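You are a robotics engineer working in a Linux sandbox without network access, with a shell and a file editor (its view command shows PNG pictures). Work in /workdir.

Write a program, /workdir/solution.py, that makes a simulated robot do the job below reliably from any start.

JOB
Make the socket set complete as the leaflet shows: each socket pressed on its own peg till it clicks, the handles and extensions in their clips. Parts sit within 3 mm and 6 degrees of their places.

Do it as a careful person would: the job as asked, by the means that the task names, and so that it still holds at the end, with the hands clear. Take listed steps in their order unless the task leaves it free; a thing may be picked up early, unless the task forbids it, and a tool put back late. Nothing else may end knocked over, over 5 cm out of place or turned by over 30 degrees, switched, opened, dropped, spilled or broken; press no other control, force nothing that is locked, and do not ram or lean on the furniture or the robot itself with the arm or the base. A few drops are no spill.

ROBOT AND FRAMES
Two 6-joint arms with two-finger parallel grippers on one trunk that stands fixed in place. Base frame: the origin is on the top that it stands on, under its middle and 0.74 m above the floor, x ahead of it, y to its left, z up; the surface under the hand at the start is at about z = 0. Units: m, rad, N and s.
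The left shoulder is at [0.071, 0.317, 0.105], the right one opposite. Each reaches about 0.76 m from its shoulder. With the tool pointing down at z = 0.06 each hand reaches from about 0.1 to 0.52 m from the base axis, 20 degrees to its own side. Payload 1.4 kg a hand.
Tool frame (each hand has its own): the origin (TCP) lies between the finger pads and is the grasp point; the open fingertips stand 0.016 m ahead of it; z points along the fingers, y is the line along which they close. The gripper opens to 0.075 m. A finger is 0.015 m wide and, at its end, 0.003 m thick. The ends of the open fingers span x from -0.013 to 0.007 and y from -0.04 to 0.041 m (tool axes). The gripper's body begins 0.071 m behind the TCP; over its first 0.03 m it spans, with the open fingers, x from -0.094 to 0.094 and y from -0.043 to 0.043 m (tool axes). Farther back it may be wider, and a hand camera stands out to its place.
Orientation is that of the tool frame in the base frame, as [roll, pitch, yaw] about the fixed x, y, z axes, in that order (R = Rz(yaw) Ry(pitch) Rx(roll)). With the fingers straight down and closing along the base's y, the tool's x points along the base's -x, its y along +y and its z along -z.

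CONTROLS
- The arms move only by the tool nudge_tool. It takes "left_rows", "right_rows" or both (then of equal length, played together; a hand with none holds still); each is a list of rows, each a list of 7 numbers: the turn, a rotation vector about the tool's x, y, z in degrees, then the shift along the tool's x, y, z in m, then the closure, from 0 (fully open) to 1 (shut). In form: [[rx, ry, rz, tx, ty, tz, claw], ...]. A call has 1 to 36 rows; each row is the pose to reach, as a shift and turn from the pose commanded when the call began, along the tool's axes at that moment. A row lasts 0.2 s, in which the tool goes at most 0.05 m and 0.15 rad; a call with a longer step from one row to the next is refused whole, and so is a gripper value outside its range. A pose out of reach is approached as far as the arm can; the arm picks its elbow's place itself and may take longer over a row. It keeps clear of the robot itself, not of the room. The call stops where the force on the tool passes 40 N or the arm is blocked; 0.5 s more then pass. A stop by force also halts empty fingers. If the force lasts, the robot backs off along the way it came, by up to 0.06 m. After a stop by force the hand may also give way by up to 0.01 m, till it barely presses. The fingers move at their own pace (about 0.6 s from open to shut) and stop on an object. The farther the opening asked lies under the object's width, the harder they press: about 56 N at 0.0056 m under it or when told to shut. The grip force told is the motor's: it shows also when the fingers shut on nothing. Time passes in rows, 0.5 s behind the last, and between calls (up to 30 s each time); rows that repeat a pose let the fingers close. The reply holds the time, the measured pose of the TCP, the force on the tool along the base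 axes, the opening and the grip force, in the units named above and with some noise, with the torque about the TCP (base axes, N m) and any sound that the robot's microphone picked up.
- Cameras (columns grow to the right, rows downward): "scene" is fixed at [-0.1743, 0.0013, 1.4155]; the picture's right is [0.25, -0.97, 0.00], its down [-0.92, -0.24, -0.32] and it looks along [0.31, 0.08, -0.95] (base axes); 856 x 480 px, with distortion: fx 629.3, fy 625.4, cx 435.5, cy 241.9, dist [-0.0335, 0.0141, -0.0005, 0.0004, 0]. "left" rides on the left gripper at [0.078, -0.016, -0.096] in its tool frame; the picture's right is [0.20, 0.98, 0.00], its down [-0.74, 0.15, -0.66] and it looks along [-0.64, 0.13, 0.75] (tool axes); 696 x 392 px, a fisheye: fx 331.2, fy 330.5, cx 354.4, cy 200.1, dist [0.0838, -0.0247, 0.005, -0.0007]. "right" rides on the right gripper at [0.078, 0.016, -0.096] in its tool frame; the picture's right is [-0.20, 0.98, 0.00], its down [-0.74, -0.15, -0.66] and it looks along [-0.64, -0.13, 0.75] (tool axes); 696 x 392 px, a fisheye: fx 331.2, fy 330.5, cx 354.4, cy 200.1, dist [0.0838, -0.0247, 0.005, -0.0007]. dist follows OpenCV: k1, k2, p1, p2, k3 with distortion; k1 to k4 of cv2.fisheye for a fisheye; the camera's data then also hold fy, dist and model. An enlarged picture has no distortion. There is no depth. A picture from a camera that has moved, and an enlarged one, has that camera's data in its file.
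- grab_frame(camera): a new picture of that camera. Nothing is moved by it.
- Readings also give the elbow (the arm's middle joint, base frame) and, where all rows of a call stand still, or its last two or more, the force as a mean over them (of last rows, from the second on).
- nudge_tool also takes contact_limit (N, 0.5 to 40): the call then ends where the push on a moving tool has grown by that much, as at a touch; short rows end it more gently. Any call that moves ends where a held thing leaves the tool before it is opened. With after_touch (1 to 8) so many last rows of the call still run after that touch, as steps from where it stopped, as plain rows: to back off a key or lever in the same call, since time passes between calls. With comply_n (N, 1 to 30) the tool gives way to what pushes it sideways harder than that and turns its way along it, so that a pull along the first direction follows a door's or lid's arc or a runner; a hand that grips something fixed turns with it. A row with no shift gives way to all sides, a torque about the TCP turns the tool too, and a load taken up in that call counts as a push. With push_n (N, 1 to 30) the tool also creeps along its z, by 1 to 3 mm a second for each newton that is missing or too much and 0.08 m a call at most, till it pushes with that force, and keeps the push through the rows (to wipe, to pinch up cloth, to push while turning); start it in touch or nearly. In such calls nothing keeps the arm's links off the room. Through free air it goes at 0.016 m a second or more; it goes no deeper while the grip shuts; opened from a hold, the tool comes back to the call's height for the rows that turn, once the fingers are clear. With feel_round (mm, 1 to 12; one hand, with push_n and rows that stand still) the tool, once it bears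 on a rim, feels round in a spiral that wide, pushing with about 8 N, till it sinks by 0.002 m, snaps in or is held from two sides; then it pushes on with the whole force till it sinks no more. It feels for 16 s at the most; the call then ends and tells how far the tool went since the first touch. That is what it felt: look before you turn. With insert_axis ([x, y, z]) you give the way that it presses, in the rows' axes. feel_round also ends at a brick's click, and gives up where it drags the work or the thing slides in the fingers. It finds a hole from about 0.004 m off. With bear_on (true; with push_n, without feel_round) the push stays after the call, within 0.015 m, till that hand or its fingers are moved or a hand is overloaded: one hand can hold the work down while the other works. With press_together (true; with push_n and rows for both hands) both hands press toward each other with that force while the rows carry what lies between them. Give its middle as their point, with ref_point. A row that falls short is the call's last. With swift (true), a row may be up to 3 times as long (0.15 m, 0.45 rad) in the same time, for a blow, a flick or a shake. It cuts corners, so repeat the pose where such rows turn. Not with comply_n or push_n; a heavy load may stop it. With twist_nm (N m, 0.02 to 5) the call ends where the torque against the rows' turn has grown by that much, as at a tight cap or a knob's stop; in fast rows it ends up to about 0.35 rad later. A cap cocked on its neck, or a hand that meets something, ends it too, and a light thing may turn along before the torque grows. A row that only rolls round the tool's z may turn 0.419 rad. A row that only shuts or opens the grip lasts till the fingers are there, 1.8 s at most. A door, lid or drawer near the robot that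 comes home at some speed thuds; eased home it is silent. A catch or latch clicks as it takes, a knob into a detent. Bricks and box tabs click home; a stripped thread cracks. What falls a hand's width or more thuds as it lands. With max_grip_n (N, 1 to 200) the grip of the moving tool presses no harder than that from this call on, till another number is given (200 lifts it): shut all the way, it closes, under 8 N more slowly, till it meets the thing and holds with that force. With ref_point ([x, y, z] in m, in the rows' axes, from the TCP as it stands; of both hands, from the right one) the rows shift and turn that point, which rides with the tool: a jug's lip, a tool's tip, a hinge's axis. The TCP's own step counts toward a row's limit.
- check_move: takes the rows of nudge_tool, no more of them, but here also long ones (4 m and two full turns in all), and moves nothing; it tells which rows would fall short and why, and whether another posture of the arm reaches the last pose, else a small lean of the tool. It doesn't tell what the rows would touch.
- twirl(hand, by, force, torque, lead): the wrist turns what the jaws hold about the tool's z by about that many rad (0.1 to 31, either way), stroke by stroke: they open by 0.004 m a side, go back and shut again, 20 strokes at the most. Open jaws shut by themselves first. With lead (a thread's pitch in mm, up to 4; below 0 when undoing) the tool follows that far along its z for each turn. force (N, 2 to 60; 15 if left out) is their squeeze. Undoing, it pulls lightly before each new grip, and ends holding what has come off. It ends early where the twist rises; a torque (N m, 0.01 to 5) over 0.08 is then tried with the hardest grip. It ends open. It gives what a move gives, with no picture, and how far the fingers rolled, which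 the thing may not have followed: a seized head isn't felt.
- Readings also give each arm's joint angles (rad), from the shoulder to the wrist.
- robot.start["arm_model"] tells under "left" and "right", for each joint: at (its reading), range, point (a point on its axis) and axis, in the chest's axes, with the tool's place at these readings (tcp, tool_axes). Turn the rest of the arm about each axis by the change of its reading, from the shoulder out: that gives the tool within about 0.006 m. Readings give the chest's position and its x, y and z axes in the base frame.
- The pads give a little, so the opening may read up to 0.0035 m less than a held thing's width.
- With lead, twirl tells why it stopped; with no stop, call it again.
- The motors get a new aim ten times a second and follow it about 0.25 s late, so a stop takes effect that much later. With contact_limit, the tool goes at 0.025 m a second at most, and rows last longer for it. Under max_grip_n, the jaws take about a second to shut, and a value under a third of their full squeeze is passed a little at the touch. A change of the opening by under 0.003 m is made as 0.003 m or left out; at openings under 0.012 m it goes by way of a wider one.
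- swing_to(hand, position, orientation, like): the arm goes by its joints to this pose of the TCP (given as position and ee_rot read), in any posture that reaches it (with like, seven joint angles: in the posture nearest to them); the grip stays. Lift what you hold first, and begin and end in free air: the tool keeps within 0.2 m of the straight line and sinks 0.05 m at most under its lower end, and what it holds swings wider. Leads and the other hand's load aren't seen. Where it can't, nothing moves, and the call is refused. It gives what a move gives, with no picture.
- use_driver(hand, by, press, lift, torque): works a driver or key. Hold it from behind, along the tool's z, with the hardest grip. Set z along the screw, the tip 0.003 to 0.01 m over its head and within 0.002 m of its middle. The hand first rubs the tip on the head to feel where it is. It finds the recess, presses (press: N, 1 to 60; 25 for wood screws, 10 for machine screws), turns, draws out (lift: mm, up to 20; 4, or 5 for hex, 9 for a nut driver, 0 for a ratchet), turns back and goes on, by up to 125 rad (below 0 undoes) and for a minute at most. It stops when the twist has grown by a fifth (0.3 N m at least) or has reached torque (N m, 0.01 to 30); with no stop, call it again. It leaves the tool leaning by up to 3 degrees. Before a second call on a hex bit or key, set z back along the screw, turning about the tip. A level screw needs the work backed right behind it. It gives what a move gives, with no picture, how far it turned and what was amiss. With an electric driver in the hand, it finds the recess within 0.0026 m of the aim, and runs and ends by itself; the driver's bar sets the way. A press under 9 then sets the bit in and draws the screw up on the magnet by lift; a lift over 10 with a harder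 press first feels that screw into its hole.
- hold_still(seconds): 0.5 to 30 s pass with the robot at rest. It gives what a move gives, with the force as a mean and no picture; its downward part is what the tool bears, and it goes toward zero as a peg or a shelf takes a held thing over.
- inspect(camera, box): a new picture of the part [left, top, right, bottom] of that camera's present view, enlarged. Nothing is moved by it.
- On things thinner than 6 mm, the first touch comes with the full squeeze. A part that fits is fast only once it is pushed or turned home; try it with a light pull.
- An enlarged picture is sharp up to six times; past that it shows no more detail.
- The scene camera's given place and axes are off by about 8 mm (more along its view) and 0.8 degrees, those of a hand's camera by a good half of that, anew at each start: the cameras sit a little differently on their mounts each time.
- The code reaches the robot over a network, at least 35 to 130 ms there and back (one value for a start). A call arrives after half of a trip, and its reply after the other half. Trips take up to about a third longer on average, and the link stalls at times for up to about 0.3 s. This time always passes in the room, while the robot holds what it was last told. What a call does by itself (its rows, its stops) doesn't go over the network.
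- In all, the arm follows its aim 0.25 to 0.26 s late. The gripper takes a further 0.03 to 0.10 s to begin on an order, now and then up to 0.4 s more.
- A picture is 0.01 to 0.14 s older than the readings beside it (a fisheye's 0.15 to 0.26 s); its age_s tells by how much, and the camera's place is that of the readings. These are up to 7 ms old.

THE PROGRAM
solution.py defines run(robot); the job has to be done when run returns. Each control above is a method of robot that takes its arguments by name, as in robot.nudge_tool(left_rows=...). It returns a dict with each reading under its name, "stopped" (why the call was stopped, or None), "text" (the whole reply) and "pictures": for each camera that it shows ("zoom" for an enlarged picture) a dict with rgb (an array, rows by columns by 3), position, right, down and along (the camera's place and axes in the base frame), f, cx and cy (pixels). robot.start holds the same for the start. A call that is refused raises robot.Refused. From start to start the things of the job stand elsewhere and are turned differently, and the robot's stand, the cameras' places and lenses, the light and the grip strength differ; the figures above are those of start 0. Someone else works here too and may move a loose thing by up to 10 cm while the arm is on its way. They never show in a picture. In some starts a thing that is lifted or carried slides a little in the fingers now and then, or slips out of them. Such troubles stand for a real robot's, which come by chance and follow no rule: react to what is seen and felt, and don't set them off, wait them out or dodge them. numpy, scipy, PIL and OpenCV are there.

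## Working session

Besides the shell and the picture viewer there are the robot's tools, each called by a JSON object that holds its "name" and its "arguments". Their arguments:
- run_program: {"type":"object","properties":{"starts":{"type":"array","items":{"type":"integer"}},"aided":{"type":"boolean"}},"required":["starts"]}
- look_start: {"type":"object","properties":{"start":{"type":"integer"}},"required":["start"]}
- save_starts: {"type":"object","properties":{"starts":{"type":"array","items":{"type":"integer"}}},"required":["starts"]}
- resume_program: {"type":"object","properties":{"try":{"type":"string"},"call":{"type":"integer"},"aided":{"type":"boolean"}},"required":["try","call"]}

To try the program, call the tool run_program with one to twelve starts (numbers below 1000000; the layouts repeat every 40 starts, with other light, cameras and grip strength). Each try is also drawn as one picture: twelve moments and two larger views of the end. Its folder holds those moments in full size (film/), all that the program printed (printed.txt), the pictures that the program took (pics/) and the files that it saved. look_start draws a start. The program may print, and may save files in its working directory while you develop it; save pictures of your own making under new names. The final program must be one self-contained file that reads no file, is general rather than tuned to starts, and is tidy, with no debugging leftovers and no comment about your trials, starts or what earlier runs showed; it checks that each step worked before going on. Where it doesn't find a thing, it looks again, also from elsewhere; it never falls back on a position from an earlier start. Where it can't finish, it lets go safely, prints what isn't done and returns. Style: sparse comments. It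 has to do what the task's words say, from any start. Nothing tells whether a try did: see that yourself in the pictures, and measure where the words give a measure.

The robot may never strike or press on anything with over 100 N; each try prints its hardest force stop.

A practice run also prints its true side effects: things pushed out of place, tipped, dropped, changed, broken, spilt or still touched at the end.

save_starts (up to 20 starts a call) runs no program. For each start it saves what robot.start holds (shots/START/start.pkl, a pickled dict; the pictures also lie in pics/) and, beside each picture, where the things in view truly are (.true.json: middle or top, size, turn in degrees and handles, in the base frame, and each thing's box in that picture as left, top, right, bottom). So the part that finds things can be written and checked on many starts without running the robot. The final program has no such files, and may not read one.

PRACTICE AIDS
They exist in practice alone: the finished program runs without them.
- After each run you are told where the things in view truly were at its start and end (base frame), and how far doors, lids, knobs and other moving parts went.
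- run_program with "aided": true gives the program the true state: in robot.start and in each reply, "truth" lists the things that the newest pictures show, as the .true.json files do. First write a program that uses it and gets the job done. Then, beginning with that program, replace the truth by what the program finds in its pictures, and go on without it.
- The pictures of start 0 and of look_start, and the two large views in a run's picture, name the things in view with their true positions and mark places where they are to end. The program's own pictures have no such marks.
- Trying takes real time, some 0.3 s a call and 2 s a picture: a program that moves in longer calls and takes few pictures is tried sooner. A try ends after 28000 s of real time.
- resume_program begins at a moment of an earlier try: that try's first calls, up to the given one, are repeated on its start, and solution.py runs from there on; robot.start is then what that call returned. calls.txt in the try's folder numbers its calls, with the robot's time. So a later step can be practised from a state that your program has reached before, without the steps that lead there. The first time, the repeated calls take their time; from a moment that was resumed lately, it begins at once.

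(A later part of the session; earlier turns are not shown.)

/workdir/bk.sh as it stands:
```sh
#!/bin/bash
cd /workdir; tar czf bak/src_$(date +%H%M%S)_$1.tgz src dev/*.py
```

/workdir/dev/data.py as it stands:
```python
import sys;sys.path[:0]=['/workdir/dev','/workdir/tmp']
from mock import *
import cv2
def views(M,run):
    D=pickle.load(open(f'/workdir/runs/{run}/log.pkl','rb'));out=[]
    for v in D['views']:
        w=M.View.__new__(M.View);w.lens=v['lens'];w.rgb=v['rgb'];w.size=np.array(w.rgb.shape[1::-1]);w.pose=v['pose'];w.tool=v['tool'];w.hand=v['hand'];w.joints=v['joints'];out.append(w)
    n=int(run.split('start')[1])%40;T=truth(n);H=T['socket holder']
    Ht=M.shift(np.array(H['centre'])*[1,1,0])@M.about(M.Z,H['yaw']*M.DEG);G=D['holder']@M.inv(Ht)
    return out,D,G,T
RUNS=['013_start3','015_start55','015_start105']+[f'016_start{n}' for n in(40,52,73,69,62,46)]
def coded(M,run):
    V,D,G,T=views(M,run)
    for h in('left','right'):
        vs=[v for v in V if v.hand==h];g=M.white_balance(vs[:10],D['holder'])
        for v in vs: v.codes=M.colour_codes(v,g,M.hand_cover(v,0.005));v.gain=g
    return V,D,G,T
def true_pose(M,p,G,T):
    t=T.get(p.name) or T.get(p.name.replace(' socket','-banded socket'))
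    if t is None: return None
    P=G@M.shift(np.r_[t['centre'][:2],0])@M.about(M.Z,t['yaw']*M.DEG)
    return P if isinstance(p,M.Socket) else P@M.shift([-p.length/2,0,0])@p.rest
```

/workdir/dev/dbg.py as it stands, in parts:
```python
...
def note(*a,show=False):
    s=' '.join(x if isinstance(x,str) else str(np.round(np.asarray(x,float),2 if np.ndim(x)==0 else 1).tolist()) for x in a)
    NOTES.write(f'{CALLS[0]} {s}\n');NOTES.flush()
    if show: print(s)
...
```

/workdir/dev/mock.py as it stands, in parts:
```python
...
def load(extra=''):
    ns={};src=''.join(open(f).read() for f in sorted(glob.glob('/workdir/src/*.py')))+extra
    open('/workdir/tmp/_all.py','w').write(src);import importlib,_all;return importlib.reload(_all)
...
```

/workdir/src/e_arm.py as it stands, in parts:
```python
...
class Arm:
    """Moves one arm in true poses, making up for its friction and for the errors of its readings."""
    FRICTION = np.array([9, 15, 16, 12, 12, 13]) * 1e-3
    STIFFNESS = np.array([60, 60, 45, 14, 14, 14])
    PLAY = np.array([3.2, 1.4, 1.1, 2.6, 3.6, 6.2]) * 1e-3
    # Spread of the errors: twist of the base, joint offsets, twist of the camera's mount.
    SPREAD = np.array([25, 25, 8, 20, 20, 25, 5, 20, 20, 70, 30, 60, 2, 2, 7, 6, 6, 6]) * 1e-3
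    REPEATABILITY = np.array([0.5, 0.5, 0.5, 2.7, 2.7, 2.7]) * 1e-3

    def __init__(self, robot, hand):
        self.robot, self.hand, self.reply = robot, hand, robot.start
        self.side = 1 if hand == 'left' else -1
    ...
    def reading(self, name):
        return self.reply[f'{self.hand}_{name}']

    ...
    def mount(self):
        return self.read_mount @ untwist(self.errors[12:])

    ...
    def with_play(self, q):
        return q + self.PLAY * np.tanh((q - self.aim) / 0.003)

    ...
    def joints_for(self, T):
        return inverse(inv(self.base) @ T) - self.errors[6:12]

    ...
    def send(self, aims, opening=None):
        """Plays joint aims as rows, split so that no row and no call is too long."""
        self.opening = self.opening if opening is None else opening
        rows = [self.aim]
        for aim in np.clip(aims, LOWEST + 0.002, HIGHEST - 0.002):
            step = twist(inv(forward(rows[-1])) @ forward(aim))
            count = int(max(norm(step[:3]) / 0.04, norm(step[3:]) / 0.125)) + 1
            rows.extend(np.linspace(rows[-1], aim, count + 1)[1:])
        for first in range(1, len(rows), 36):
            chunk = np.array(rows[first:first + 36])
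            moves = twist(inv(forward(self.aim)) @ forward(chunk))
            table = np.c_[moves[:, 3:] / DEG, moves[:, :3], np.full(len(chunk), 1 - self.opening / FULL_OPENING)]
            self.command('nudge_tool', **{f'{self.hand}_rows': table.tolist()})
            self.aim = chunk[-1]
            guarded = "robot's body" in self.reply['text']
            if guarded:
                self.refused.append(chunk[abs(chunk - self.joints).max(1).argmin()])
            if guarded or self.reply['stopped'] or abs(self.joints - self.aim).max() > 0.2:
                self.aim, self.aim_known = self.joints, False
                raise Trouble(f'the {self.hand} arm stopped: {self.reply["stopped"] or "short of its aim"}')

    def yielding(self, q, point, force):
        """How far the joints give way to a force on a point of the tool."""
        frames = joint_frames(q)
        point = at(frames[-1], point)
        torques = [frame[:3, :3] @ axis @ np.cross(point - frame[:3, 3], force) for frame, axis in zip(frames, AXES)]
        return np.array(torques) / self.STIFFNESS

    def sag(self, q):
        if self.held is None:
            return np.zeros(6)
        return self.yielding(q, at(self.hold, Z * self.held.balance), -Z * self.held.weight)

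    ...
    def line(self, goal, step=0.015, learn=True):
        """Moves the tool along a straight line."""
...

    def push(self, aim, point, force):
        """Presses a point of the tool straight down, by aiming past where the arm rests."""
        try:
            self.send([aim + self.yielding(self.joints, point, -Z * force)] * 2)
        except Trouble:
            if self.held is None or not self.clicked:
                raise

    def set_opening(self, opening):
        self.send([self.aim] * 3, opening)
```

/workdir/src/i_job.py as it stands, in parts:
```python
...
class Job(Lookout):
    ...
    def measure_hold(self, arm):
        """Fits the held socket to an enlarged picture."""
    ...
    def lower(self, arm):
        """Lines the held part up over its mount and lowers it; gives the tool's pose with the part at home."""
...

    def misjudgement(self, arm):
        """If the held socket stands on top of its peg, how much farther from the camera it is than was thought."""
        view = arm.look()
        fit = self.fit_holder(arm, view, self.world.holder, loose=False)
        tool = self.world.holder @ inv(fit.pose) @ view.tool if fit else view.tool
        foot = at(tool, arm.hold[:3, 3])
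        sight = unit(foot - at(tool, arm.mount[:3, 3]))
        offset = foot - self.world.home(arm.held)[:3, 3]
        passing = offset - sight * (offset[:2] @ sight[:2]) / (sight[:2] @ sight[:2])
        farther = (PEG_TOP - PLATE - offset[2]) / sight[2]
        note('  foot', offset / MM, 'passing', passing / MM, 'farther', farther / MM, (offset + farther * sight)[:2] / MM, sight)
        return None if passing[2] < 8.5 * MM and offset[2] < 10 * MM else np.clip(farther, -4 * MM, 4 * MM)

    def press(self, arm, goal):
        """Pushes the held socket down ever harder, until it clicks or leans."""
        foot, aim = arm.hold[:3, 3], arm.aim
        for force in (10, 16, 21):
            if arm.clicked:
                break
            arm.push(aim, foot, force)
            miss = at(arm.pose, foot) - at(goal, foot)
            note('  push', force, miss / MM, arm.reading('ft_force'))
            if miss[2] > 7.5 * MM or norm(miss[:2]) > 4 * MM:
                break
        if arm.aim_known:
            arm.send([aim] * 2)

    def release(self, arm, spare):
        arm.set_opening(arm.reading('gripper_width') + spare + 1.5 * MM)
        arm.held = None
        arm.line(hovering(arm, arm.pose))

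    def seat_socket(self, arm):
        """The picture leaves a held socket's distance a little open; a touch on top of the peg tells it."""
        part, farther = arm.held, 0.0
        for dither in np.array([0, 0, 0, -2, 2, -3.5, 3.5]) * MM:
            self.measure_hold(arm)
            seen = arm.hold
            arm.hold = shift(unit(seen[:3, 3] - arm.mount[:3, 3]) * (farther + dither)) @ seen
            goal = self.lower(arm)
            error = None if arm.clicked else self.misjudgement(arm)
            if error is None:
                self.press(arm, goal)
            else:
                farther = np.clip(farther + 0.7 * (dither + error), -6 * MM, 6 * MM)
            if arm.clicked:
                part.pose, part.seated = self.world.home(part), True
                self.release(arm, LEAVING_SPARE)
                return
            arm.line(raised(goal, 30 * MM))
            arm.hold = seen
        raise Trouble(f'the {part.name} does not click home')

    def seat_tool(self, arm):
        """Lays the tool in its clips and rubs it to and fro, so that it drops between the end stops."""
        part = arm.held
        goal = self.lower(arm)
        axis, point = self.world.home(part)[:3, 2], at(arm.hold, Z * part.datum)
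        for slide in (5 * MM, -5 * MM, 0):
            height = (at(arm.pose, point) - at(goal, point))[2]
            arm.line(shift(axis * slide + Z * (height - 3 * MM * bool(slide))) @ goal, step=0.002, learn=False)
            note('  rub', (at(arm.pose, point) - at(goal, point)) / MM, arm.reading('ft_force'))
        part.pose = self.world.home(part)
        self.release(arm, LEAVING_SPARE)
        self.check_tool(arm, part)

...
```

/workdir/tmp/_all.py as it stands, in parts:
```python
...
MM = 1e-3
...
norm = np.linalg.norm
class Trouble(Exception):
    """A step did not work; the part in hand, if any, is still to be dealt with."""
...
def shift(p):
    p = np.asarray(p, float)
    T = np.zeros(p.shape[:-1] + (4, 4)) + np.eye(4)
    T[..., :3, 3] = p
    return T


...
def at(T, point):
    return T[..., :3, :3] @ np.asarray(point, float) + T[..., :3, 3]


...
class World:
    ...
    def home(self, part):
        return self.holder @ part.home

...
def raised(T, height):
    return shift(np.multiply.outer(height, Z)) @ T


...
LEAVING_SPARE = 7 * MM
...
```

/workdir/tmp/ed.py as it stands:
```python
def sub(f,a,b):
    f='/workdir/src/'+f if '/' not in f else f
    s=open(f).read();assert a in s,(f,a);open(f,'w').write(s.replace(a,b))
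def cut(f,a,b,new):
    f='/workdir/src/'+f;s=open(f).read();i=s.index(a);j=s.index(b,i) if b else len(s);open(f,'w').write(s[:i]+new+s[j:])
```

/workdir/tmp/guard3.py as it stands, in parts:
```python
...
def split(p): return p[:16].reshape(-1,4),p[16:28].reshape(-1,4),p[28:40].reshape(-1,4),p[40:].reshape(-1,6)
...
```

```bash
cd /workdir && cat tmp/seat.py; python tmp/seat.py 040 "True" | head -60; cat dev/smoke.py
```

```text
import sys,re,glob,numpy as np
rows=[]
for d in sorted(glob.glob('/workdir/runs/%s*'%sys.argv[1])):
    cur=None
    for l in open(d+'/notes.txt'):
        l=re.sub(' +',' ',l.strip());c,_,t=l.partition(' ');v=[float(x) for x in re.findall(r'-?\d+\.\d+',t)]
        if t.startswith('LEG'): name=t[4:].split(' socket')[0];n=0;sock='socket' in t
        elif t.startswith('hold '): hold=v
        elif t.startswith('down') and sock:
            n+=1;cur=dict(run=d[-2:],c=int(c),name=name,n=n,down=v,hold=hold,foot=None,push=[],snap=False);rows.append(cur)
        elif t.startswith('foot'): cur['foot']=v
        elif t.startswith('push'): cur['push'].append(v)
        elif 'snap' in t and cur: cur['snap']=True
if __name__=='__main__':
  f=lambda v:','.join(f'{x:.1f}' for x in v)
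  for r in rows:
    if eval(sys.argv[2]): F=r['foot'] or [0]*12;print(r['run'],r['c'],r['name'],r['n'],'D',f(r['down'][:3]),'F',round(r['down'][5]),'ft',f(F[:3]),'pass',f(F[5:6]),'x',f([np.hypot(*F[3:5])]),'far',F[6],'off',f(F[7:9]),'s',f(F[9:]),'P',[round(p[3]) for p in r['push']],'SNAP'*r['snap'])
44 137 red 1 D -0.8,0.1,5.1 F 7 ft -0.4,0.2,5.2 pass 4.9 x 0.4 far -9.98 off -5.9,-2.8 s 0.6,0.3,-0.8 P [-2] SNAP
44 156 orange 1 D 1.4,0.8,5.7 F 5 ft 0.8,-0.2,5.3 pass 6.2 x 0.4 far -9.83 off -3.9,3.8 s 0.5,-0.4,-0.8 P [-2] SNAP
44 247 yellow 1 D 0.1,-1.1,7.0 F 5 ft 0.2,0.3,7.4 pass 7.3 x 0.4 far -7.25 off -2.8,3.9 s 0.4,-0.5,-0.8 P [-2] SNAP
44 269 green 1 D -0.0,-1.0,5.5 F 6 ft 0.9,-0.7,5.9 pass 7.3 x 0.3 far -9.12 off -2.7,3.6 s 0.4,-0.5,-0.8 P [-3] SNAP
44 290 teal 1 D 0.2,0.5,5.0 F 8 ft 0.1,0.3,5.2 pass 4.9 x 0.3 far -10.11 off -4.0,5.3 s 0.4,-0.5,-0.8 P [-2] SNAP
44 334 blue 1 D -2.0,1.3,10.9 F 11 ft -2.4,0.7,11.3 pass 8.7 x 1.4 far -2.15 off -3.3,1.8 s 0.4,-0.5,-0.8 P [] 
44 341 blue 2 D -1.5,1.1,6.0 F 8 ft -0.6,1.2,6.7 pass 5.1 x 0.3 far -8.18 off -3.9,5.2 s 0.4,-0.5,-0.8 P [-1] SNAP
44 362 purple 1 D -0.8,0.1,6.3 F 7 ft 0.0,0.1,6.7 pass 6.7 x 0.0 far -8.15 off -2.5,4.7 s 0.3,-0.6,-0.8 P [-3] SNAP
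44 383 pink 1 D -1.7,-0.0,6.3 F 5 ft -0.0,0.3,7.2 pass 7.4 x 0.1 far -8.71 off -3.1,-5.4 s 0.4,0.7,-0.7 P [-4] SNAP
44 422 brown 1 D -1.4,-0.4,6.0 F 8 ft -0.6,0.2,6.4 pass 5.9 x 0.4 far -8.57 off -5.3,-2.5 s 0.6,0.3,-0.8 P [-1] SNAP
44 440 white 1 D -0.4,1.9,5.1 F 7 ft 0.9,0.5,5.2 pass 6.1 x 0.2 far -11.63 off -7.4,-2.2 s 0.7,0.2,-0.7 P [-4] SNAP
44 458 black 1 D -3.6,0.1,10.4 F 13 ft -3.0,0.5,10.9 pass 7.2 x 0.9 far -2.61 off -4.6,0.2 s 0.6,0.1,-0.8 P [] 
44 465 black 2 D 0.5,1.1,5.6 F 7 ft 0.8,0.6,6.0 pass 7.1 x 0.4 far -8.87 off -4.6,-0.3 s 0.6,0.1,-0.8 P [-2] SNAP
44 482 grey 1 D -0.2,0.3,5.4 F 7 ft 0.2,0.4,5.6 pass 5.6 x 0.4 far -13.72 off -11.1,2.7 s 0.8,-0.2,-0.5 P [-4] SNAP
44 504 deep red 1 D 0.4,0.5,5.2 F 8 ft 1.0,0.5,5.1 pass 6.1 x 0.7 far -10.64 off -5.9,2.1 s 0.7,-0.1,-0.7 P [-2] SNAP
44 525 deep yellow 1 D 0.1,-0.2,8.1 F 4 ft 0.0,0.7,8.2 pass 8.8 x 0.4 far -6.46 off -2.6,-2.7 s 0.4,0.5,-0.7 P [] 
44 532 deep yellow 2 D 1.3,0.7,13.7 F 5 ft 1.7,0.8,14.0 pass 15.7 x 0.9 far 1.36 off 2.2,1.5 s 0.4,0.5,-0.7 P [] 
44 539 deep yellow 3 D -1.5,-0.6,8.7 F 5 ft -0.7,-0.1,9.0 pass 8.5 x 0.5 far -5.35 off -2.9,-2.9 s 0.4,0.5,-0.7 P [] 
44 549 deep yellow 4 D 0.3,1.3,16.1 F 6 ft 1.2,1.5,16.7 pass 18.7 x 0.0 far 5.13 off 3.4,4.3 s 0.4,0.5,-0.7 P [] 
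44 561 deep yellow 5 D -0.3,-0.8,8.6 F 4 ft -0.2,0.4,9.1 pass 9.3 x 0.5 far -5.41 off -2.5,-2.5 s 0.4,0.5,-0.7 P [] 
44 573 deep yellow 6 D 6.9,14.8,14.6 F 10 ft 8.7,14.7,15.2 pass 30.9 x 1.9 far 3.23 off 10.2,16.6 s 0.4,0.6,-0.7 P [] 
44 580 deep yellow 7 D 0.0,1.2,8.4 F 1 ft 0.3,1.2,9.4 pass 10.6 x 0.5 far -4.95 off -1.8,-1.5 s 0.4,0.5,-0.7 P [] 
44 619 deep yellow 1 D 0.1,0.4,7.7 F 3 ft -0.1,0.5,8.1 pass 8.4 x 0.4 far -6.71 off -2.9,-3.1 s 0.4,0.5,-0.7 P [2, -4] SNAP
44 641 deep green 1 D 0.7,0.2,5.7 F 7 ft 0.4,0.2,5.1 pass 5.3 x 0.4 far -9.64 off -3.8,3.9 s 0.4,-0.4,-0.8 P [-3] SNAP
44 659 deep blue 1 D -0.4,1.9,9.8 F 11 ft -0.5,1.3,10.3 pass 8.6 x 0.8 far -3.22 off -2.0,2.2 s 0.5,-0.3,-0.8 P [] 
44 668 deep blue 2 D 1.0,0.5,5.5 F 7 ft 0.8,-0.1,5.9 pass 7.0 x 0.4 far -8.48 off -3.2,2.3 s 0.5,-0.3,-0.8 P [-2] SNAP
61 136 red 1 D -0.2,0.3,7.4 F 0 ft 0.5,0.5,8.0 pass 8.6 x 0.2 far -7.67 off -4.4,-2.6 s 0.6,0.4,-0.7 P [] 
61 147 red 2 D -1.8,-2.7,7.0 F 6 ft -1.7,-0.7,6.8 pass 5.1 x 0.4 far -9.33 off -7.6,-4.4 s 0.6,0.4,-0.7 P [0] SNAP
61 165 orange 1 D -0.1,-0.8,6.8 F 5 ft -0.2,0.2,7.1 pass 7.1 x 0.2 far -9.1 off -4.4,-5.3 s 0.5,0.6,-0.7 P [-1] SNAP
61 184 yellow 1 D 2.1,-0.1,7.2 F 3 ft 1.6,-1.2,7.2 pass 9.1 x 0.5 far -8.35 off -2.2,3.4 s 0.5,-0.6,-0.7 P [] 
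61 193 yellow 2 D 0.6,0.7,7.1 F 7 ft 0.3,0.3,6.8 pass 6.7 x 0.4 far -8.93 off -3.8,5.3 s 0.5,-0.6,-0.7 P [-2] SNAP
61 214 green 1 D -1.1,-0.6,7.3 F 5 ft -0.3,-0.0,7.7 pass 7.5 x 0.3 far -7.9 off -3.9,-4.7 s 0.5,0.6,-0.7 P [-1] SNAP
61 235 teal 1 D 0.2,0.9,8.8 F 3 ft 0.2,0.0,8.7 pass 8.7 x 0.2 far -7.88 off -0.7,6.6 s 0.1,-0.8,-0.5 P [] 
61 242 teal 2 D 0.8,-0.5,14.3 F 4 ft -0.1,-1.0,14.0 pass 14.6 x 0.2 far 1.91 off 0.2,-2.6 s 0.1,-0.8,-0.5 P [] 
61 249 teal 3 D -1.0,0.1,10.9 F 4 ft -2.2,-1.2,13.3 pass 13.9 x 2.4 far 0.59 off -2.2,-1.7 s 0.1,-0.8,-0.5 P [] 
61 256 teal 4 D -0.0,-1.2,12.1 F 4 ft 1.1,-2.0,14.2 pass 15.5 x 0.8 far 2.26 off 1.4,-3.9 s 0.1,-0.8,-0.5 P [] 
61 263 teal 5 D -0.0,0.9,5.8 F 2 ft 0.3,-0.6,8.5 pass 8.9 x 0.2 far -8.53 off -0.7,6.5 s 0.1,-0.8,-0.5 P [] 
61 273 teal 6 D 2.6,-1.1,16.0 F 4 ft 3.3,-2.3,15.6 pass 17.3 x 2.9 far 4.99 off 3.9,-6.5 s 0.1,-0.8,-0.5 P [] 
61 281 teal 7 D -0.8,-0.2,6.8 F 2 ft 0.3,-1.1,8.8 pass 9.5 x 0.2 far -7.87 off -0.5,5.5 s 0.1,-0.8,-0.5 P [] 
61 306 teal 1 D 0.2,-2.0,6.5 F 3 ft -0.1,-3.7,7.6 pass 9.9 x 0.6 far -10.15 off -1.3,4.9 s 0.1,-0.8,-0.5 P [] 
61 313 teal 2 D 0.3,0.4,9.6 F 4 ft 0.2,-0.3,9.3 pass 9.5 x 0.2 far -6.95 off -0.6,5.5 s 0.1,-0.8,-0.5 P [] 
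61 323 teal 3 D 0.4,2.6,10.3 F 4 ft -0.0,2.4,10.7 pass 9.2 x 0.3 far -4.21 off -0.5,5.9 s 0.1,-0.8,-0.5 P [] 
61 333 teal 4 D 0.8,-0.5,16.4 F 5 ft -0.4,-1.2,16.0 pass 16.7 x 0.6 far 5.66 off 0.3,-6.0 s 0.1,-0.8,-0.5 P [] 
61 342 teal 5 D 1.0,-3.0,11.6 F 9 ft 0.7,-3.8,13.5 pass 15.8 x 0.2 far 0.92 off 0.8,-4.6 s 0.1,-0.9,-0.5 P [] 
61 350 teal 6 D -1.5,2.4,10.2 F 3 ft 0.6,1.1,11.8 pass 11.2 x 0.7 far -2.4 off 0.3,3.2 s 0.1,-0.9,-0.5 P [] 
61 361 teal 7 D 2.6,-2.1,10.4 F 2 ft 3.7,-4.3,13.0 pass 15.7 x 3.0 far 0.02 off 3.7,-4.3 s 0.1,-0.9,-0.5 P [] 
61 383 teal 1 D -0.8,-2.2,7.8 F 3 ft -0.1,-2.7,8.0 pass 9.7 x 0.4 far -9.42 off -1.1,5.2 s 0.1,-0.8,-0.5 P [] 
61 390 teal 2 D 1.1,0.1,14.9 F 4 ft 0.2,-0.7,14.1 pass 14.5 x 0.1 far 2.04 off 0.5,-2.4 s 0.1,-0.8,-0.5 P [] 
61 397 teal 3 D -0.8,0.8,9.8 F 4 ft -1.1,-0.6,12.8 pass 13.0 x 1.1 far -0.45 off -1.1,-0.2 s 0.1,-0.8,-0.5 P [] 
61 409 teal 4 D -1.1,-1.5,13.9 F 3 ft -0.9,-2.2,14.4 pass 15.6 x 1.2 far 2.73 off -0.5,-4.5 s 0.1,-0.8,-0.5 P [] 
61 416 teal 5 D -0.0,0.1,7.1 F 3 ft 0.3,-0.7,8.4 pass 8.8 x 0.2 far -8.85 off -0.7,6.8 s 0.1,-0.8,-0.5 P [] 
61 425 teal 6 D 0.4,0.5,15.2 F 5 ft 1.7,-0.2,15.6 pass 15.8 x 1.6 far 5.02 off 2.3,-4.4 s 0.1,-0.9,-0.5 P [] 
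61 437 teal 7 D -0.3,0.9,6.3 F 2 ft 0.3,-0.7,8.4 pass 8.9 x 0.2 far -8.93 off -0.7,6.9 s 0.1,-0.9,-0.5 P [] 
61 462 teal 1 D 0.8,-1.5,7.3 F 2 ft 0.2,-2.7,8.0 pass 9.6 x 0.1 far -9.57 off -0.9,5.3 s 0.1,-0.8,-0.5 P [] 
61 474 teal 2 D -0.8,3.5,8.8 F 3 ft -0.2,2.5,9.4 pass 7.8 x 0.2 far -6.82 off -1.0,8.2 s 0.1,-0.8,-0.5 P [3, -3] SNAP
61 495 blue 1 D -0.4,2.1,6.0 F 7 ft 0.3,1.2,6.6 pass 7.6 x 0.4 far -9.96 off -3.3,-5.5 s 0.4,0.7,-0.6 P [-1] SNAP
61 529 purple 1 D -1.2,-0.2,6.1 F 7 ft -0.3,-0.1,6.8 pass 6.6 x 0.2 far -9.62 off -3.6,-6.7 s 0.4,0.7,-0.6 P [0] SNAP
61 546 pink 1 D -1.2,0.4,10.3 F 11 ft -1.4,0.8,8.6 pass 7.4 x 1.2 far -5.63 off -2.0,4.2 s 0.1,-0.6,-0.8 P [10] 
61 555 pink 2 D -0.9,-0.6,4.5 F 8 ft 0.2,-0.3,4.7 pass 5.1 x 0.1 far -10.6 off -1.1,6.1 s 0.1,-0.6,-0.8 P [-2] SNAP
61 574 brown 1 D 1.8,-0.5,6.6 F 6 ft 2.1,-0.4,6.4 pass 9.0 x 0.7 far -8.32 off -2.2,2.1 s 0.5,-0.3,-0.8 P [] 
"""Runs the logic on a kinematic mock, with made-up vision and random faults."""
import sys,collections;sys.path[:0]=['/workdir/dev']
from data import *
M=load('\nNOTES=[]\ndef note(*a): NOTES.append(a)\ndef compare(*a): pass\ndef checkpoint(*a): pass');from _all import *
n=int(sys.argv[1]);fault=float(sys.argv[2]);rng=np.random.default_rng(n);r=Robot(M,n);job=Job(r);w=job.world;t=time.time()
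TRUE={p.name:true_pose(M,p,np.eye(4),r.truth) for p in w.parts}
for i,(k,v) in enumerate(TRUE.items()):
    if v is None: TRUE[k]=shift([.1+.012*i,r.holder()[1,3]+.56*(-1)**i,0])
keep=sys.argv[3].split(',') if len(sys.argv)>3 else None
M.search_holder=lambda *a:r.holder();M.search_leaflet=lambda v,H:H@shift(Y*.16);M.white_balance=lambda *a:np.ones(3,np.float32)
M.fit_edges=lambda view,e,start,*a,**k:Fit(start,np.eye(6)*1e6,500,.8 if rng.random()>fault else .2)
Arm.calibrate=lambda s,q,c,i:s.sightings.append((q,c,i))
def loc(part,views,spots,*a,**k): return [(.8,TRUE[part.name])]
M.locate=loc;M.polish=lambda part,pose,*a,**k:(.8 if rng.random()>fault else .1,pose);M.slide_along=lambda p,pose,v:(.5,pose)
M.agreement=lambda part,poses,*a,**k:.8-abs(np.arange(len(poses))-len(poses)//2)*.01
pick=Job.pick
def _p(s,part,leg):
    r.grip[leg.arm.hand]=0;r.want=leg.grasp.width-.001;pick(s,part,leg)
Job.pick=_p;nud=r.nudge_tool
def _n(**k):
    h='left' if 'left_rows' in k else 'right';a=job.arms[h=='right'];c=k[h+'_rows'][-1][6]
    if c==1 and not a.held and r.width[h]>.01: r.grip[h]=r.want
    if c<1: r.grip[h]=0
    o=nud(**k);a.reply=o
    if a.held and isinstance(a.held,Socket) and norm(at(a.pose,a.hold[:3,3])-w.home(a.held)[:3,3])<.02 and (a.pose@a.hold)[2,3]<PLATE-.002 and rng.random()>fault: o['text']='heard: snap'
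    if rng.random()<fault/8 and job.views and all(p.pose is not None for p in w.parts): o['stopped']='force';r.cmd={h:r.T(h) for h in r.cmd}
    if a.held and rng.random()<fault/10: r.grip[h]=0;o[h+'_gripper_width']=0;r.cmd={h:r.T(h) for h in r.cmd}
    return o
r.nudge_tool=_n
if keep:
    sv=Job.survey
    def _s(s):
        sv(s)
        for p in w.parts:
            if not any(p.name.startswith(k) for k in keep): p.pose,p.seated=w.home(p),True
    Job.survey=_s
M.Job=lambda robot:job
if hasattr(M,'run'): M.run(r)
else: job.complete();job.withdraw()
print('left',[p.name for p in w.parts if not p.seated],'calls',r.calls,round(time.time()-t),'s',collections.Counter(' '.join(str(x)[:38] for x in a[:2]) for a in M.NOTES if a[0] in('TROUBLE','TOUR','NO WAY')))Traceback (most recent call last):
  File "/workdir/tmp/seat.py", line 17, in <module>
    if eval(sys.argv[2]): F=r['foot'] or [0]*12;print(r['run'],r['c'],r['name'],r['n'],'D',f(r['down'][:3]),'F',round(r['down'][5]),'ft',f(F[:3]),'pass',f(F[5:6]),'x',f([np.hypot(*F[3:5])]),'far',F[6],'off',f(F[7:9]),'s',f(F[9:]),'P',[round(p[3]) for p in r['push']],'SNAP'*r['snap'])
                                                ~~~~~^^^^^^^^^^^^^^^^^^^^^^^^^^^^^^^^^^^^^^^^^^^^^^^^^^^^^^^^^^^^^^^^^^^^^^^^^^^^^^^^^^^^^^^^^^^^^^^^^^^^^^^^^^^^^^^^^^^^^^^^^^^^^^^^^^^^^^^^^^^^^^^^^^^^^^^^^^^^^^^^^^^^^^^^^^^^^^^^^^^^^^^^^^^^^^^^^^^^^^^^^^^^^^^^^^^^^^^^^^^^^^^^^^^^^^^
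BrokenPipeError: [Errno 32] Broken pipe
```

```bash
cd /workdir && ls bak runs | head -120 | tr '\n' ' '; grep -rl "feel_round" bak dev tmp runs/*/solution.py runs/*/calls.txt 2>/dev/null | head; ls runs/040_start44 | head -30 | tr '\n' ' '
```

```text
bak: src_042532_a.tgz  runs: 002_start1 004_start7 005_start11 006_start11 007_start11 008_start12 009_start0 009_start11 009_start13 009_start2 009_start25 009_start6 010_start0 010_start13 010_start15 010_start25 010_start29 010_start4 011_start0 011_start11 012_start3 012_start7 013_start3 014_start105 014_start142 014_start40 014_start52 014_start55 014_start69 014_start73 015_start105 015_start40 015_start52 015_start55 015_start73 016_start40 016_start46 016_start52 016_start62 016_start69 016_start73 017_start73 018_start73 019_start73 020_start73 021_start73 022_start73 023_start73 024_start73 025_start73 026_start73 027_start73 028_start73 029_start73 030_start73 031_start73 032_start73 033_start73 034_start73 035_start40 035_start46 035_start52 035_start55 036_start52 037_start44 037_start61 037_start76 037_start86 037_start92 037_start95 040_start44 040_start61 040_start76 040_start86 040_start92 040_start95 dev/exp3.py
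tmp/e2.py
tmp/e1.py
runs/007_start11/solution.py
runs/017_start73/solution.py
runs/020_start73/solution.py
runs/021_start73/solution.py
runs/022_start73/solution.py
runs/024_start73/solution.py
runs/025_start73/solution.py
calls.txt ck_1000.pkl ck_121.pkl ck_142.pkl ck_161.pkl ck_252.pkl ck_274.pkl ck_295.pkl ck_346.pkl ck_367.pkl ck_388.pkl ck_427.pkl ck_445.pkl ck_470.pkl ck_487.pkl ck_509.pkl ck_625.pkl ck_646.pkl ck_673.pkl ck_695.pkl ck_737.pkl ck_772.pkl ck_810.pkl ck_818.pkl ck_838.pkl film film.png log.pkl moves.pkl notes.txt 
```

```bash
cd /workdir && python tmp/seat.py 040 "r['n']==1" | awk '{print}' | cut -d' ' -f1-8 | tr '\n' ';' | cut -c1-4500; grep -n "def press" -B28 -A22 $(ls -d bak/* | tail -2 | head -1)/i_job.py 2>/dev/null | head -5
```

```text
44 137 red 1 D -0.8,0.1,5.1 F 7;44 156 orange 1 D 1.4,0.8,5.7 F 5;44 247 yellow 1 D 0.1,-1.1,7.0 F 5;44 269 green 1 D -0.0,-1.0,5.5 F 6;44 290 teal 1 D 0.2,0.5,5.0 F 8;44 334 blue 1 D -2.0,1.3,10.9 F 11;44 362 purple 1 D -0.8,0.1,6.3 F 7;44 383 pink 1 D -1.7,-0.0,6.3 F 5;44 422 brown 1 D -1.4,-0.4,6.0 F 8;44 440 white 1 D -0.4,1.9,5.1 F 7;44 458 black 1 D -3.6,0.1,10.4 F 13;44 482 grey 1 D -0.2,0.3,5.4 F 7;44 504 deep red 1 D 0.4,0.5,5.2 F;44 525 deep yellow 1 D 0.1,-0.2,8.1 F;44 619 deep yellow 1 D 0.1,0.4,7.7 F;44 641 deep green 1 D 0.7,0.2,5.7 F;44 659 deep blue 1 D -0.4,1.9,9.8 F;61 136 red 1 D -0.2,0.3,7.4 F 0;61 165 orange 1 D -0.1,-0.8,6.8 F 5;61 184 yellow 1 D 2.1,-0.1,7.2 F 3;61 214 green 1 D -1.1,-0.6,7.3 F 5;61 235 teal 1 D 0.2,0.9,8.8 F 3;61 306 teal 1 D 0.2,-2.0,6.5 F 3;61 383 teal 1 D -0.8,-2.2,7.8 F 3;61 462 teal 1 D 0.8,-1.5,7.3 F 2;61 495 blue 1 D -0.4,2.1,6.0 F 7;61 529 purple 1 D -1.2,-0.2,6.1 F 7;61 546 pink 1 D -1.2,0.4,10.3 F 11;61 574 brown 1 D 1.8,-0.5,6.6 F 6;61 613 black 1 D 2.4,-0.8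,5.4 F 7;61 632 grey 1 D -0.8,-0.6,5.8 F 7;61 650 deep red 1 D -0.1,0.8,7.5 F;61 668 deep yellow 1 D -0.9,0.4,5.1 F;61 685 deep green 1 D 2.1,0.7,4.9 F;61 703 deep blue 1 D 3.0,1.5,3.3 F;76 165 orange 1 D 1.0,1.2,5.3 F 5;76 183 yellow 1 D 0.5,-1.5,6.7 F 4;76 208 green 1 D -0.9,0.4,4.8 F 8;76 228 teal 1 D 0.8,0.1,5.3 F 6;76 249 blue 1 D 0.1,-1.8,9.6 F 9;76 278 purple 1 D -1.2,1.0,5.2 F 8;76 298 pink 1 D -1.3,0.1,6.8 F 6;76 317 brown 1 D -2.4,0.5,11.2 F 13;76 357 white 1 D 0.5,-0.3,6.3 F 7;76 374 black 1 D -0.4,1.0,5.4 F 6;76 396 grey 1 D -0.4,0.5,5.6 F 2;76 424 deep red 1 D 0.9,-0.5,5.8 F;76 444 deep yellow 1 D -1.3,-0.0,5.5 F;76 463 deep green 1 D -0.3,0.6,7.5 F;76 483 deep blue 1 D 0.7,-0.6,6.9 F;76 652 red 1 D 0.4,1.4,6.9 F 5;86 132 red 1 D 0.7,1.2,7.1 F 3;86 169 orange 1 D 0.0,0.4,-0.6 F -1;86 194 yellow 1 D -0.2,-0.2,5.8 F 6;86 215 green 1 D -0.9,-0.2,4.6 F 7;86 234 teal 1 D 1.1,-0.8,7.4 F 4;86 319 teal 1 D -0.8,-1.9,4.5 F 7;86 338 blue 1 D -1.2,0.6,4.6 F 7;86 363 purple 1 D 0.1,0.0,8.1 F 3;86 401 pink 1 D -2.2,0.8,5.1 F 8;86 425 brown 1 D -0.6,0.9,5.6 F 8;86 450 white 1 D 0.3,0.3,9.1 F 4;86 470 black 1 D -1.1,0.7,7.2 F 3;86 515 grey 1 D 1.3,0.1,4.9 F 7;86 680 deep yellow 1 D 0.6,0.2,6.6 F;86 713 deep green 1 D 0.0,-0.6,7.1 F;86 738 deep blue 1 D 1.5,-1.3,8.7 F;92 151 red 1 D -0.3,-1.1,8.1 F 5;92 226 red 1 D -0.5,-0.2,6.2 F 4;92 260 orange 1 D 0.4,0.3,5.7 F 4;92 280 yellow 1 D -1.1,1.5,10.6 F 10;92 311 green 1 D -0.0,0.9,7.6 F 3;92 342 teal 1 D 1.1,-0.8,4.6 F 6;92 359 blue 1 D 0.4,-0.8,6.5 F 6;92 378 purple 1 D -0.2,0.5,7.6 F 5;92 399 pink 1 D -0.5,1.0,8.3 F 7;92 418 brown 1 D 1.0,0.5,5.1 F 7;92 436 white 1 D 1.2,-0.1,5.0 F 7;92 453 black 1 D -0.6,0.7,10.5 F 12;92 489 grey 1 D -0.6,-0.1,5.8 F 6;92 510 deep red 1 D 0.3,0.4,6.1 F;92 530 deep yellow 1 D -0.5,-0.9,5.9 F;92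 549 deep green 1 D 0.3,0.2,7.0 F;92 570 deep blue 1 D -2.2,0.2,10.8 F;95 133 red 1 D -0.0,0.3,7.4 F 4;95 152 orange 1 D -1.0,1.3,6.2 F 6;95 170 yellow 1 D -0.8,0.4,5.8 F 6;95 189 green 1 D -0.7,-0.3,6.7 F 7;95 206 teal 1 D -0.3,0.3,6.5 F 6;95 224 blue 1 D 0.6,-1.0,5.9 F 6;95 243 purple 1 D -0.2,0.3,6.4 F 7;95 396 brown 1 D -0.6,0.0,5.8 F 8;95 414 white 1 D 0.2,-0.7,6.2 F 8;95 433 black 1 D -1.1,0.5,6.5 F 11;95 485 grey 1 D 2.1,0.6,4.3 F 6;95 502 deep red 1 D -0.3,1.2,5.0 F;95 521 deep yellow 1 D 0.4,0.2,5.0 F;95 541 deep green 1 D -0.5,0.3,4.6 F;
```

```bash
cd /workdir && cat > tmp/pp.py <<'E'
import pickle,glob,re,numpy as np
np.set_printoptions(precision=2,suppress=True,linewidth=200)
out=[]
for d in sorted(glob.glob('runs/040*')):
    M={m['call']:m for m in pickle.load(open(d+'/moves.pkl','rb'))}
    L=[l for l in open(d+'/notes.txt')]
    for i,l in enumerate(L):
        if ' push ' in l:
            c=int(l.split()[0]);v=[float(x) for x in re.findall(r'-?\d+\.\d+',l)];m=M[c]
            out.append((v[0],v[3],v[6],abs(m['a']-m['q']).max(),'snap' in L[i-1]))
o=np.array(out)
for f in (10,16,21):
  for s in (1,0):
    k=(o[:,0]==f)&(o[:,4]==s)
    if k.any(): print(f,s,k.sum(),'h',np.percentile(o[k,1],[0,25,50,75,100]),'F',np.percentile(o[k,2],[0,25,50,75,100]),'defl',np.percentile(o[k,3],[0,50,90,100]))
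print(o[o[:,4]==0][:,:4].tolist().__repr__()[:0]);print([tuple(np.round(r[:3],1).tolist()) for r in o[o[:,4]==0]])
E
python tmp/pp.py
```

```text
10 1 85 h [-7.1 -2.6 -1.7 -1.   2.5] F [10.4 16.9 17.9 18.7 20.6] defl [0.   0.07 0.09 0.1 ]
10 0 12 h [-8.2   1.55  2.45  3.12  9.6 ] F [ 7.2  13.1  14.05 23.2  25.8 ] defl [0.05 0.07 0.08 0.08]
16 1 7 h [-15.8  -4.1  -3.4  -2.8  -2.3] F [12.2  18.8  19.   20.15 20.5 ] defl [0.09 0.11 0.12 0.12]
16 0 2 h [1.2  2.08 2.95 3.83 4.7 ] F [22.7 25.7 28.7 31.7 34.7] defl [0.1  0.1  0.11 0.11]
21 0 1 h [0.6 0.6 0.6 0.6 0.6] F [27.9 27.9 27.9 27.9 27.9] defl [0.12 0.12 0.12 0.12]

[(10.0, 1.6, 13.1), (10.0, 2.9, 14.1), (10.0, 9.6, 22.7), (10.0, 2.2, 14.0), (10.0, -8.2, 7.2), (10.0, 3.2, 13.1), (10.0, 6.5, 15.0), (16.0, 4.7, 22.7), (21.0, 0.6, 27.9), (10.0, 0.8, 13.1), (10.0, 3.1, 12.1), (10.0, 1.4, 25.8), (10.0, 2.1, 25.1), (10.0, 2.7, 24.7), (16.0, 1.2, 34.7)]
```

```bash
cd /workdir && ./ev.sh 040 | cut -c1-1500
```

```text
== 040_start44
121 id ratchet handle [7.7, 6.0]; 121 id long extension [9.5, 7.4]; 121 id short extension [9.0, 7.2]; 121 id white [7.5, 5.7]; 169 stopped in row 15 (left hand): the held thing left the tool; the comma; 169 T slip left hand; 180 id yellow []; 206 id yellow [7.2, 4.1, 1.6, 1.5]; 206 LEG yellow socket left 9.22 rest; 217 LEG yellow socket left 9.61 rest; 303 stopped in row 5 (right hand): the held thing left the tool; the comma; 303 T slip right hand; 320 id blue [8.1, 4.4, 2.4, 2.2, 2.1]; 341 retry2 blue; 392 T brown socket gone; 406 id brown [6.9, 2.6]; 465 retry2 black; 532 retry2 deep yellow; 539 retry3 deep yellow; 549 retry4 deep yellow; 561 retry5 deep yellow; 573 retry6 deep yellow; 580 retry7 deep yellow; 582 T deep yellow socket does not click home; 589 T deep yellow socket gone; 603 id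 deep yellow [8.0, 3.4, 2.2, 2.2]; 668 retry2 deep blue; 716 check 0.64 -10.0; 812 check 0.47 4.0; 816 check 0.67 4.0; 818 check 0.47 3.0; 845 stopped in row 5 (left hand): the held thing left the tool; the comman; 845 T slip left hand; 862 id spinner handle []; 899 id spinner handle []; 1000 id spinner handle [1.2]
== 040_start61
118 id ratchet handle [7.8, 6.3]; 118 id long extension [8.9, 6.7]; 118 id white [5.6, 4.8]; 118 id black [8.0, 6.3]; 147 retry2 red; 193 retry2 yellow; 242 retry2 teal; 249 retry3 teal; 256 retry4 teal; 263 retry5 teal; 273 retry6 teal; 281 retry7 teal; 283 T teal socket does not click home; 313 retry2 teal; 323 retry3 teal; 333 retry4 teal; 342 retry5 teal; 350 retry6 teal; 361 retry7 teal; 363 T teal socket does not click home; 390 retry2 teal; 397 retry3 teal; 409 retry4 teal; 416 retry5 teal; 425 retry6 teal; 437 retry7 teal; 439 T teal socket does not click home; 474 retry2 teal; 500 LEG purple socket left 13.1 rest; 555 retry2 pink; 581 retry2 brown; 586 LEG deep yellow socket right 14.3 rest; 599 NO WAY white socket [154.0, -300.9, 19.0]; 705 right hand out of reach, approached as far as the arm can: row 2 (row ; 707 right hand out of reach, approached as far as the arm can: row 1 (row ; 707 T right arm stopped: short of its aim; 829 check 0.66 3.0; 844 NO WAY white socket [154.0, -300.9, 19.0]; 871 NO WAY white socket [154.0, -300.9, 19.0]
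== 040_start76
123 id long extension [9.2, 7.1]; 123 LEG deep red socket left 14.61 rest; 135 NO WAY red socket [135.3, 280.2, 21.0]; 135 LEG orange socket right 13.05 rest; 256 retry2 blue; 324 retry2 brown; 329 LEG white socket right 14.36 rest; 404 retry2 grey; 490 retry2 deep blue; 497 retry3 deep blue; 505 retry4 deep blue; 620 check 0.49 -8.0; 626 stopped in row 5 (left hand): the held thing left the tool; the comman; 626 T slip left hand; 639 id red [7.5, 2.9, 2.9, 2.2, 1.7]; 661 retry2 red; 669 retry3 red; 693 check 0.53 5.0
== 040_start86
120 id ratchet handle [7.5, 5.9]; 120 id long extension [9.2, 7.4]; 144 retry2 red; 246 retry2 teal; 253 retry3 teal; 262 retry4 teal; 274 retry5 teal; 286 retry6 teal; 298 retry7 teal; 300 T teal socket does not click home; 371 retry2 purple; 378 retry3 purple; 481 retry2 black; 492 retry3 black; 531 stopped in row 3 (right hand): the held thing left the tool; the comma; 531 T slip right hand; 542 id deep red []; 569 id deep red []; 665 id deep red []; 692 retry2 deep yellow; 875 check 0.6 -6.0; 925 id deep red []; 952 id deep red []
== 040_start92
125 id long extension [8.9, 7.0]; 125 LEG deep red socket left 14.62 rest; 163 retry2 red; 172 retry3 red; 179 retry4 red; 186 retry5 red; 198 retry6 red; 205 retry7 red; 207 T red socket does not click home; 231 LEG orange socket right 13.75 rest; 287 retry2 yellow; 318 retry2 green; 465 retry2 black; 577 retry2 deep blue; 584 retry3 deep blue
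== 040_start95
117 id long extension [8.9, 7.4]; 117 id short extension [7.8, 6.3]; 117 id grey [6.9, 5.2]; 250 T pink socket gone; 260 id pink [4.1, 3.3]; 286 id pink [2.9, 2.8]; 382 id pink [2.5, 2.5]; 443 retry2 black; 452 retry3 black; 467 retry4 black; 555 stopped in row 24 (right hand): the held thing left the tool; the comm; 555 T slip right hand; 566 id deep blue [1.1]; 594 id deep blue []; 687 id deep blue []; 693 stopped in row 5 (left hand): the held thing left the tool; the comman; 693 T slip left hand; 713 id ratchet handle [8.3, 5.9]; 768 check 0.37 3.0; 774 T missed short extension; 789 id short extension [2.3, 1.9]; 817 id short extension [6.4, 6.4]; 817 NO WAY short extension [450.6, -385.0, 8.6]; 888 check 0.64 4.0; 927 id pink [2.8, 2.7]; 953 id pink [3.1, 3.0]
```

```bash
cd /workdir && ./bk.sh b >/dev/null; cat > tmp/e.py <<'E'
import sys;sys.path.insert(0,'tmp')
from ed import *
f='src/e_arm.py'
sub(f,"np.array([60, 60, 45, 14, 14, 14])","np.array([80, 80, 80, 10, 10, 10])")
cut(f,"    def push(self, aim","    def set_opening",'''    def push(self, point, force):
        """Presses a point of the tool straight down from where it stands, by aiming past it."""
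        q = self.joints_for(raised(self.pose, -3 * MM))
        way = q - self.with_play(self.joints)
        lead = np.where(way > 0, self.edges[1], self.edges[0]) * (abs(way) > 0.002)
        try:
            self.send([q + lead - self.sag(q) + self.yielding(q, point, -Z * force)] * 2)
        except Trouble:
            if self.held is None or not self.clicked:
                raise

''')
sub(f,"abs(self.joints - self.aim).max() > 0.2:","abs(self.joints - self.aim).max() > 0.25:")
f='src/i_job.py'
cut(f,"    def misjudgement(","    def release(",'''    def press(self, arm, goal):
        """Pushes the held socket down ever harder until it clicks, unless it stands on top of its peg."""
        foot, relaxed = arm.hold[:3, 3], arm.aim
        for force in (14, 18, 22):
            if arm.clicked:
                break
            arm.push(foot, force)
            miss = at(arm.pose, foot) - at(goal, foot)
            note('  push', force, miss / MM, arm.reading('ft_force'))
            if miss[2] > 6.5 * MM or norm(miss[:2]) > 5 * MM:
                break
        if arm.aim_known:
            arm.send([relaxed] * 2)

''')
cut(f,"    def seat_socket(","    def seat_tool(",'''    def seat_socket(self, arm):
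        """The picture leaves a held socket's distance a little open, so a miss is followed by nearer and farther guesses."""
        part = arm.held
        for farther in np.array([-1, -3, 0.5, -2, 2, -4.5]) * MM:
            self.measure_hold(arm)
            seen = arm.hold
            sight = seen[:3, 3] - arm.mount[:3, 3]
            arm.hold = shift(sight * farther / norm(np.cross(sight, seen[:3, 2]))) @ seen
            goal = self.lower(arm)
            self.press(arm, goal)
            if arm.clicked:
                part.pose, part.seated = self.world.home(part), True
                self.release(arm, LEAVING_SPARE)
                return
            arm.line(raised(goal, 30 * MM))
            arm.hold = seen
        raise Trouble(f'the {part.name} does not click home')

''')
E
python tmp/e.py; cat tmp/ed.py; sed -n 1,80p dev/logs.py
```

```text
def sub(f,a,b):
    f='/workdir/src/'+f if '/' not in f else f
    s=open(f).read();assert a in s,(f,a);open(f,'w').write(s.replace(a,b))
def cut(f,a,b,new):
    f='/workdir/src/'+f;s=open(f).read();i=s.index(a);j=s.index(b,i) if b else len(s);open(f,'w').write(s[:i]+new+s[j:])
import sys;sys.path[:0]=['/workdir/dev']
from data import *
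def logviews(M,run,first=0,calls=None):
    out=[]
    for d in pickle.load(open(f'/workdir/runs/{run}/log.pkl','rb')):
        if d['call']<first or (calls and d['call'] not in calls): continue
        v=M.View.__new__(M.View);v.__dict__.update(d);v.rgb=cv2.imdecode(d['png'],1);v.size=np.array(v.rgb.shape[1::-1])
        v.codes=v.backdrop=np.where(M.hand_cover(v),-1,M.colour_codes(v.smooth(0.6)));out.append(v)
    return out
def part(M,name): return next(p for p in M.make_parts() if p.name==name)
def sheet(ims,cols,w,h=None):
    h=h or w;o=[]
    for im in ims:
        s=min(w/im.shape[1],h/im.shape[0]);im=cv2.resize(im,None,fx=s,fy=s,interpolation=cv2.INTER_AREA if s<1 else cv2.INTER_CUBIC)[:h,:w];o.append(np.pad(im,((0,h-im.shape[0]),(0,w-im.shape[1]),(0,0))))
    o+=[o[0]*0]*(-len(o)%cols);cv2.imwrite('/workdir/tmp/a.png',np.vstack([np.hstack(o[i:i+cols]) for i in range(0,len(o),cols)])[...,::-1])
def dots(im,px,col,r=1):
    for p in px: cv2.circle(im,(int(p[0]*16),int(p[1]*16)),int(r*16),col,-1,cv2.LINE_AA,4)
def offline(M,run,ck):
    st=pickle.load(open(f'/workdir/runs/{run}/ck_{ck}.pkl','rb'));job=M.Job(Robot(M,int(run.split('start')[1])%40))
    for a,d in zip(job.arms,st['arms']):
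        l=a.lens;a.__dict__.update(d);a.lens=l;a.held=None
    job.world.__dict__.update(st['world'])
    for p in job.world.parts: p.pose,p.seated=st['parts'][p.name][:2]
    return jobTraceback (most recent call last):
  File "/workdir/tmp/e.py", line 5, in <module>
    cut(f,"    def push(self, aim","    def set_opening",'''    def push(self, point, force):
    ~~~^^^^^^^^^^^^^^^^^^^^^^^^^^^^^^^^^^^^^^^^^^^^^^^^^^^^^^^^^^^^^^^^^^^^^^^^^^^^^^^^^^^^^^
            """Presses a point of the tool straight down from where it stands, by aiming past it."""
            ^^^^^^^^^^^^^^^^^^^^^^^^^^^^^^^^^^^^^^^^^^^^^^^^^^^^^^^^^^^^^^^^^^^^^^^^^^^^^^^^^^^^^^^^
    ...<8 lines>...
    
    
    ''')
    ^^^^
  File "/workdir/tmp/ed.py", line 5, in cut
    f='/workdir/src/'+f;s=open(f).read();i=s.index(a);j=s.index(b,i) if b else len(s);open(f,'w').write(s[:i]+new+s[j:])
                          ~~~~^^^
FileNotFoundError: [Errno 2] No such file or directory: '/workdir/src/src/e_arm.py'
```

```bash
cd /workdir && for r in "44 836 850" "86 522 533" "95 546 557"; do set -- $r; echo "== $1"; awk -v a=$2 -v b=$3 '$1>=a && $1<=b' runs/040_start$1/notes.txt | grep -v " in \[\|holder" | cut -c1-260; done; tail -c 1500 runs/040_start86/printed.txt; ls runs/040_start86 | grep -v ck_
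```

```text
== 44
838   check 0.48 0.0
838    VS est [0.0, 0.0, 0.0] true [0.3, 0.0, 5.5] tilt 3.0 yaw -90.0
838 CHECKPOINT ratchet handle 838
838 CHECKPOINT short extension 838
838 LEG spinner handle left 9.97 home
840 spot spinner handle 0.79 0.73 [-0.1, 3.7, 0.1]
840    VS est [0.2, -1.2, 1.8] true [2.2, 0.0, 0.5] tilt 15.0 yaw -90.0
844   width left -1.2 [0.4, -1.2, 1.1] [127.3, 0.0, -127.3]
845     TEXT nudge_tool stopped in row 5 (left hand): the held thing left the tool; the commanded pose is now the measured one
845 TROUBLE something slipped out of the left hand
== 86
522 spot deep red socket 0.77 0.0 [-0.6, 1.9, 0.0]
522    VS est [-166.7, -208.8, -12.0]
525   width right -1.13 [0.4, -0.2, 1.2] [-0.0, -160.0, -0.0]
528   hold 1.0 101.0 0.81 [-0.5, 0.6, 0.2] [-0.2, -0.1, -0.6]
530    VS est [-0.2, 2.4, 26.2]
531     TEXT nudge_tool stopped in row 3 (right hand): the held thing left the tool; the commanded pose is now the measured one
531 TROUBLE something slipped out of the right hand
== 95
546 CHECKPOINT deep green socket 546
546 LEG deep blue socket right 14.59 home
548 spot deep blue socket 0.7 0.0 [0.7, 1.3, 0.0]
548    VS est [-441.1, 90.1, -12.0]
553   width right -0.79 [1.3, -0.0, 3.0] [-0.0, -160.0, -0.0]
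555     TEXT nudge_tool stopped in row 24 (right hand): the held thing left the tool; the commanded pose is now the measured one
555 TROUBLE something slipped out of the right hand
ows': table.tolist()})
    ~~~~~~~~~~~~^^^^^^^^^^^^^^^^^^^^^^^^^^^^^^^^^^^^^^^^^^^^^^^^^^^^^^^
  File "solution.py", line 788, in command
    self.reply = getattr(self.robot, control)(**arguments)
                 ~~~~~~~~~~~~~~~~~~~~~~~~~~~~^^^^^^^^^^^^^
  File "solution.py", line 1789, in f
    if CALLS[0]>1000: raise SystemError('call cap')
                      ^^^^^^^^^^^^^^^^^^^^^^^^^^^^^
SystemError: call cap

real 1001 calls 1001
calls.txt
film
film.png
log.pkl
moves.pkl
notes.txt
pics
printed.txt
solution.py
```

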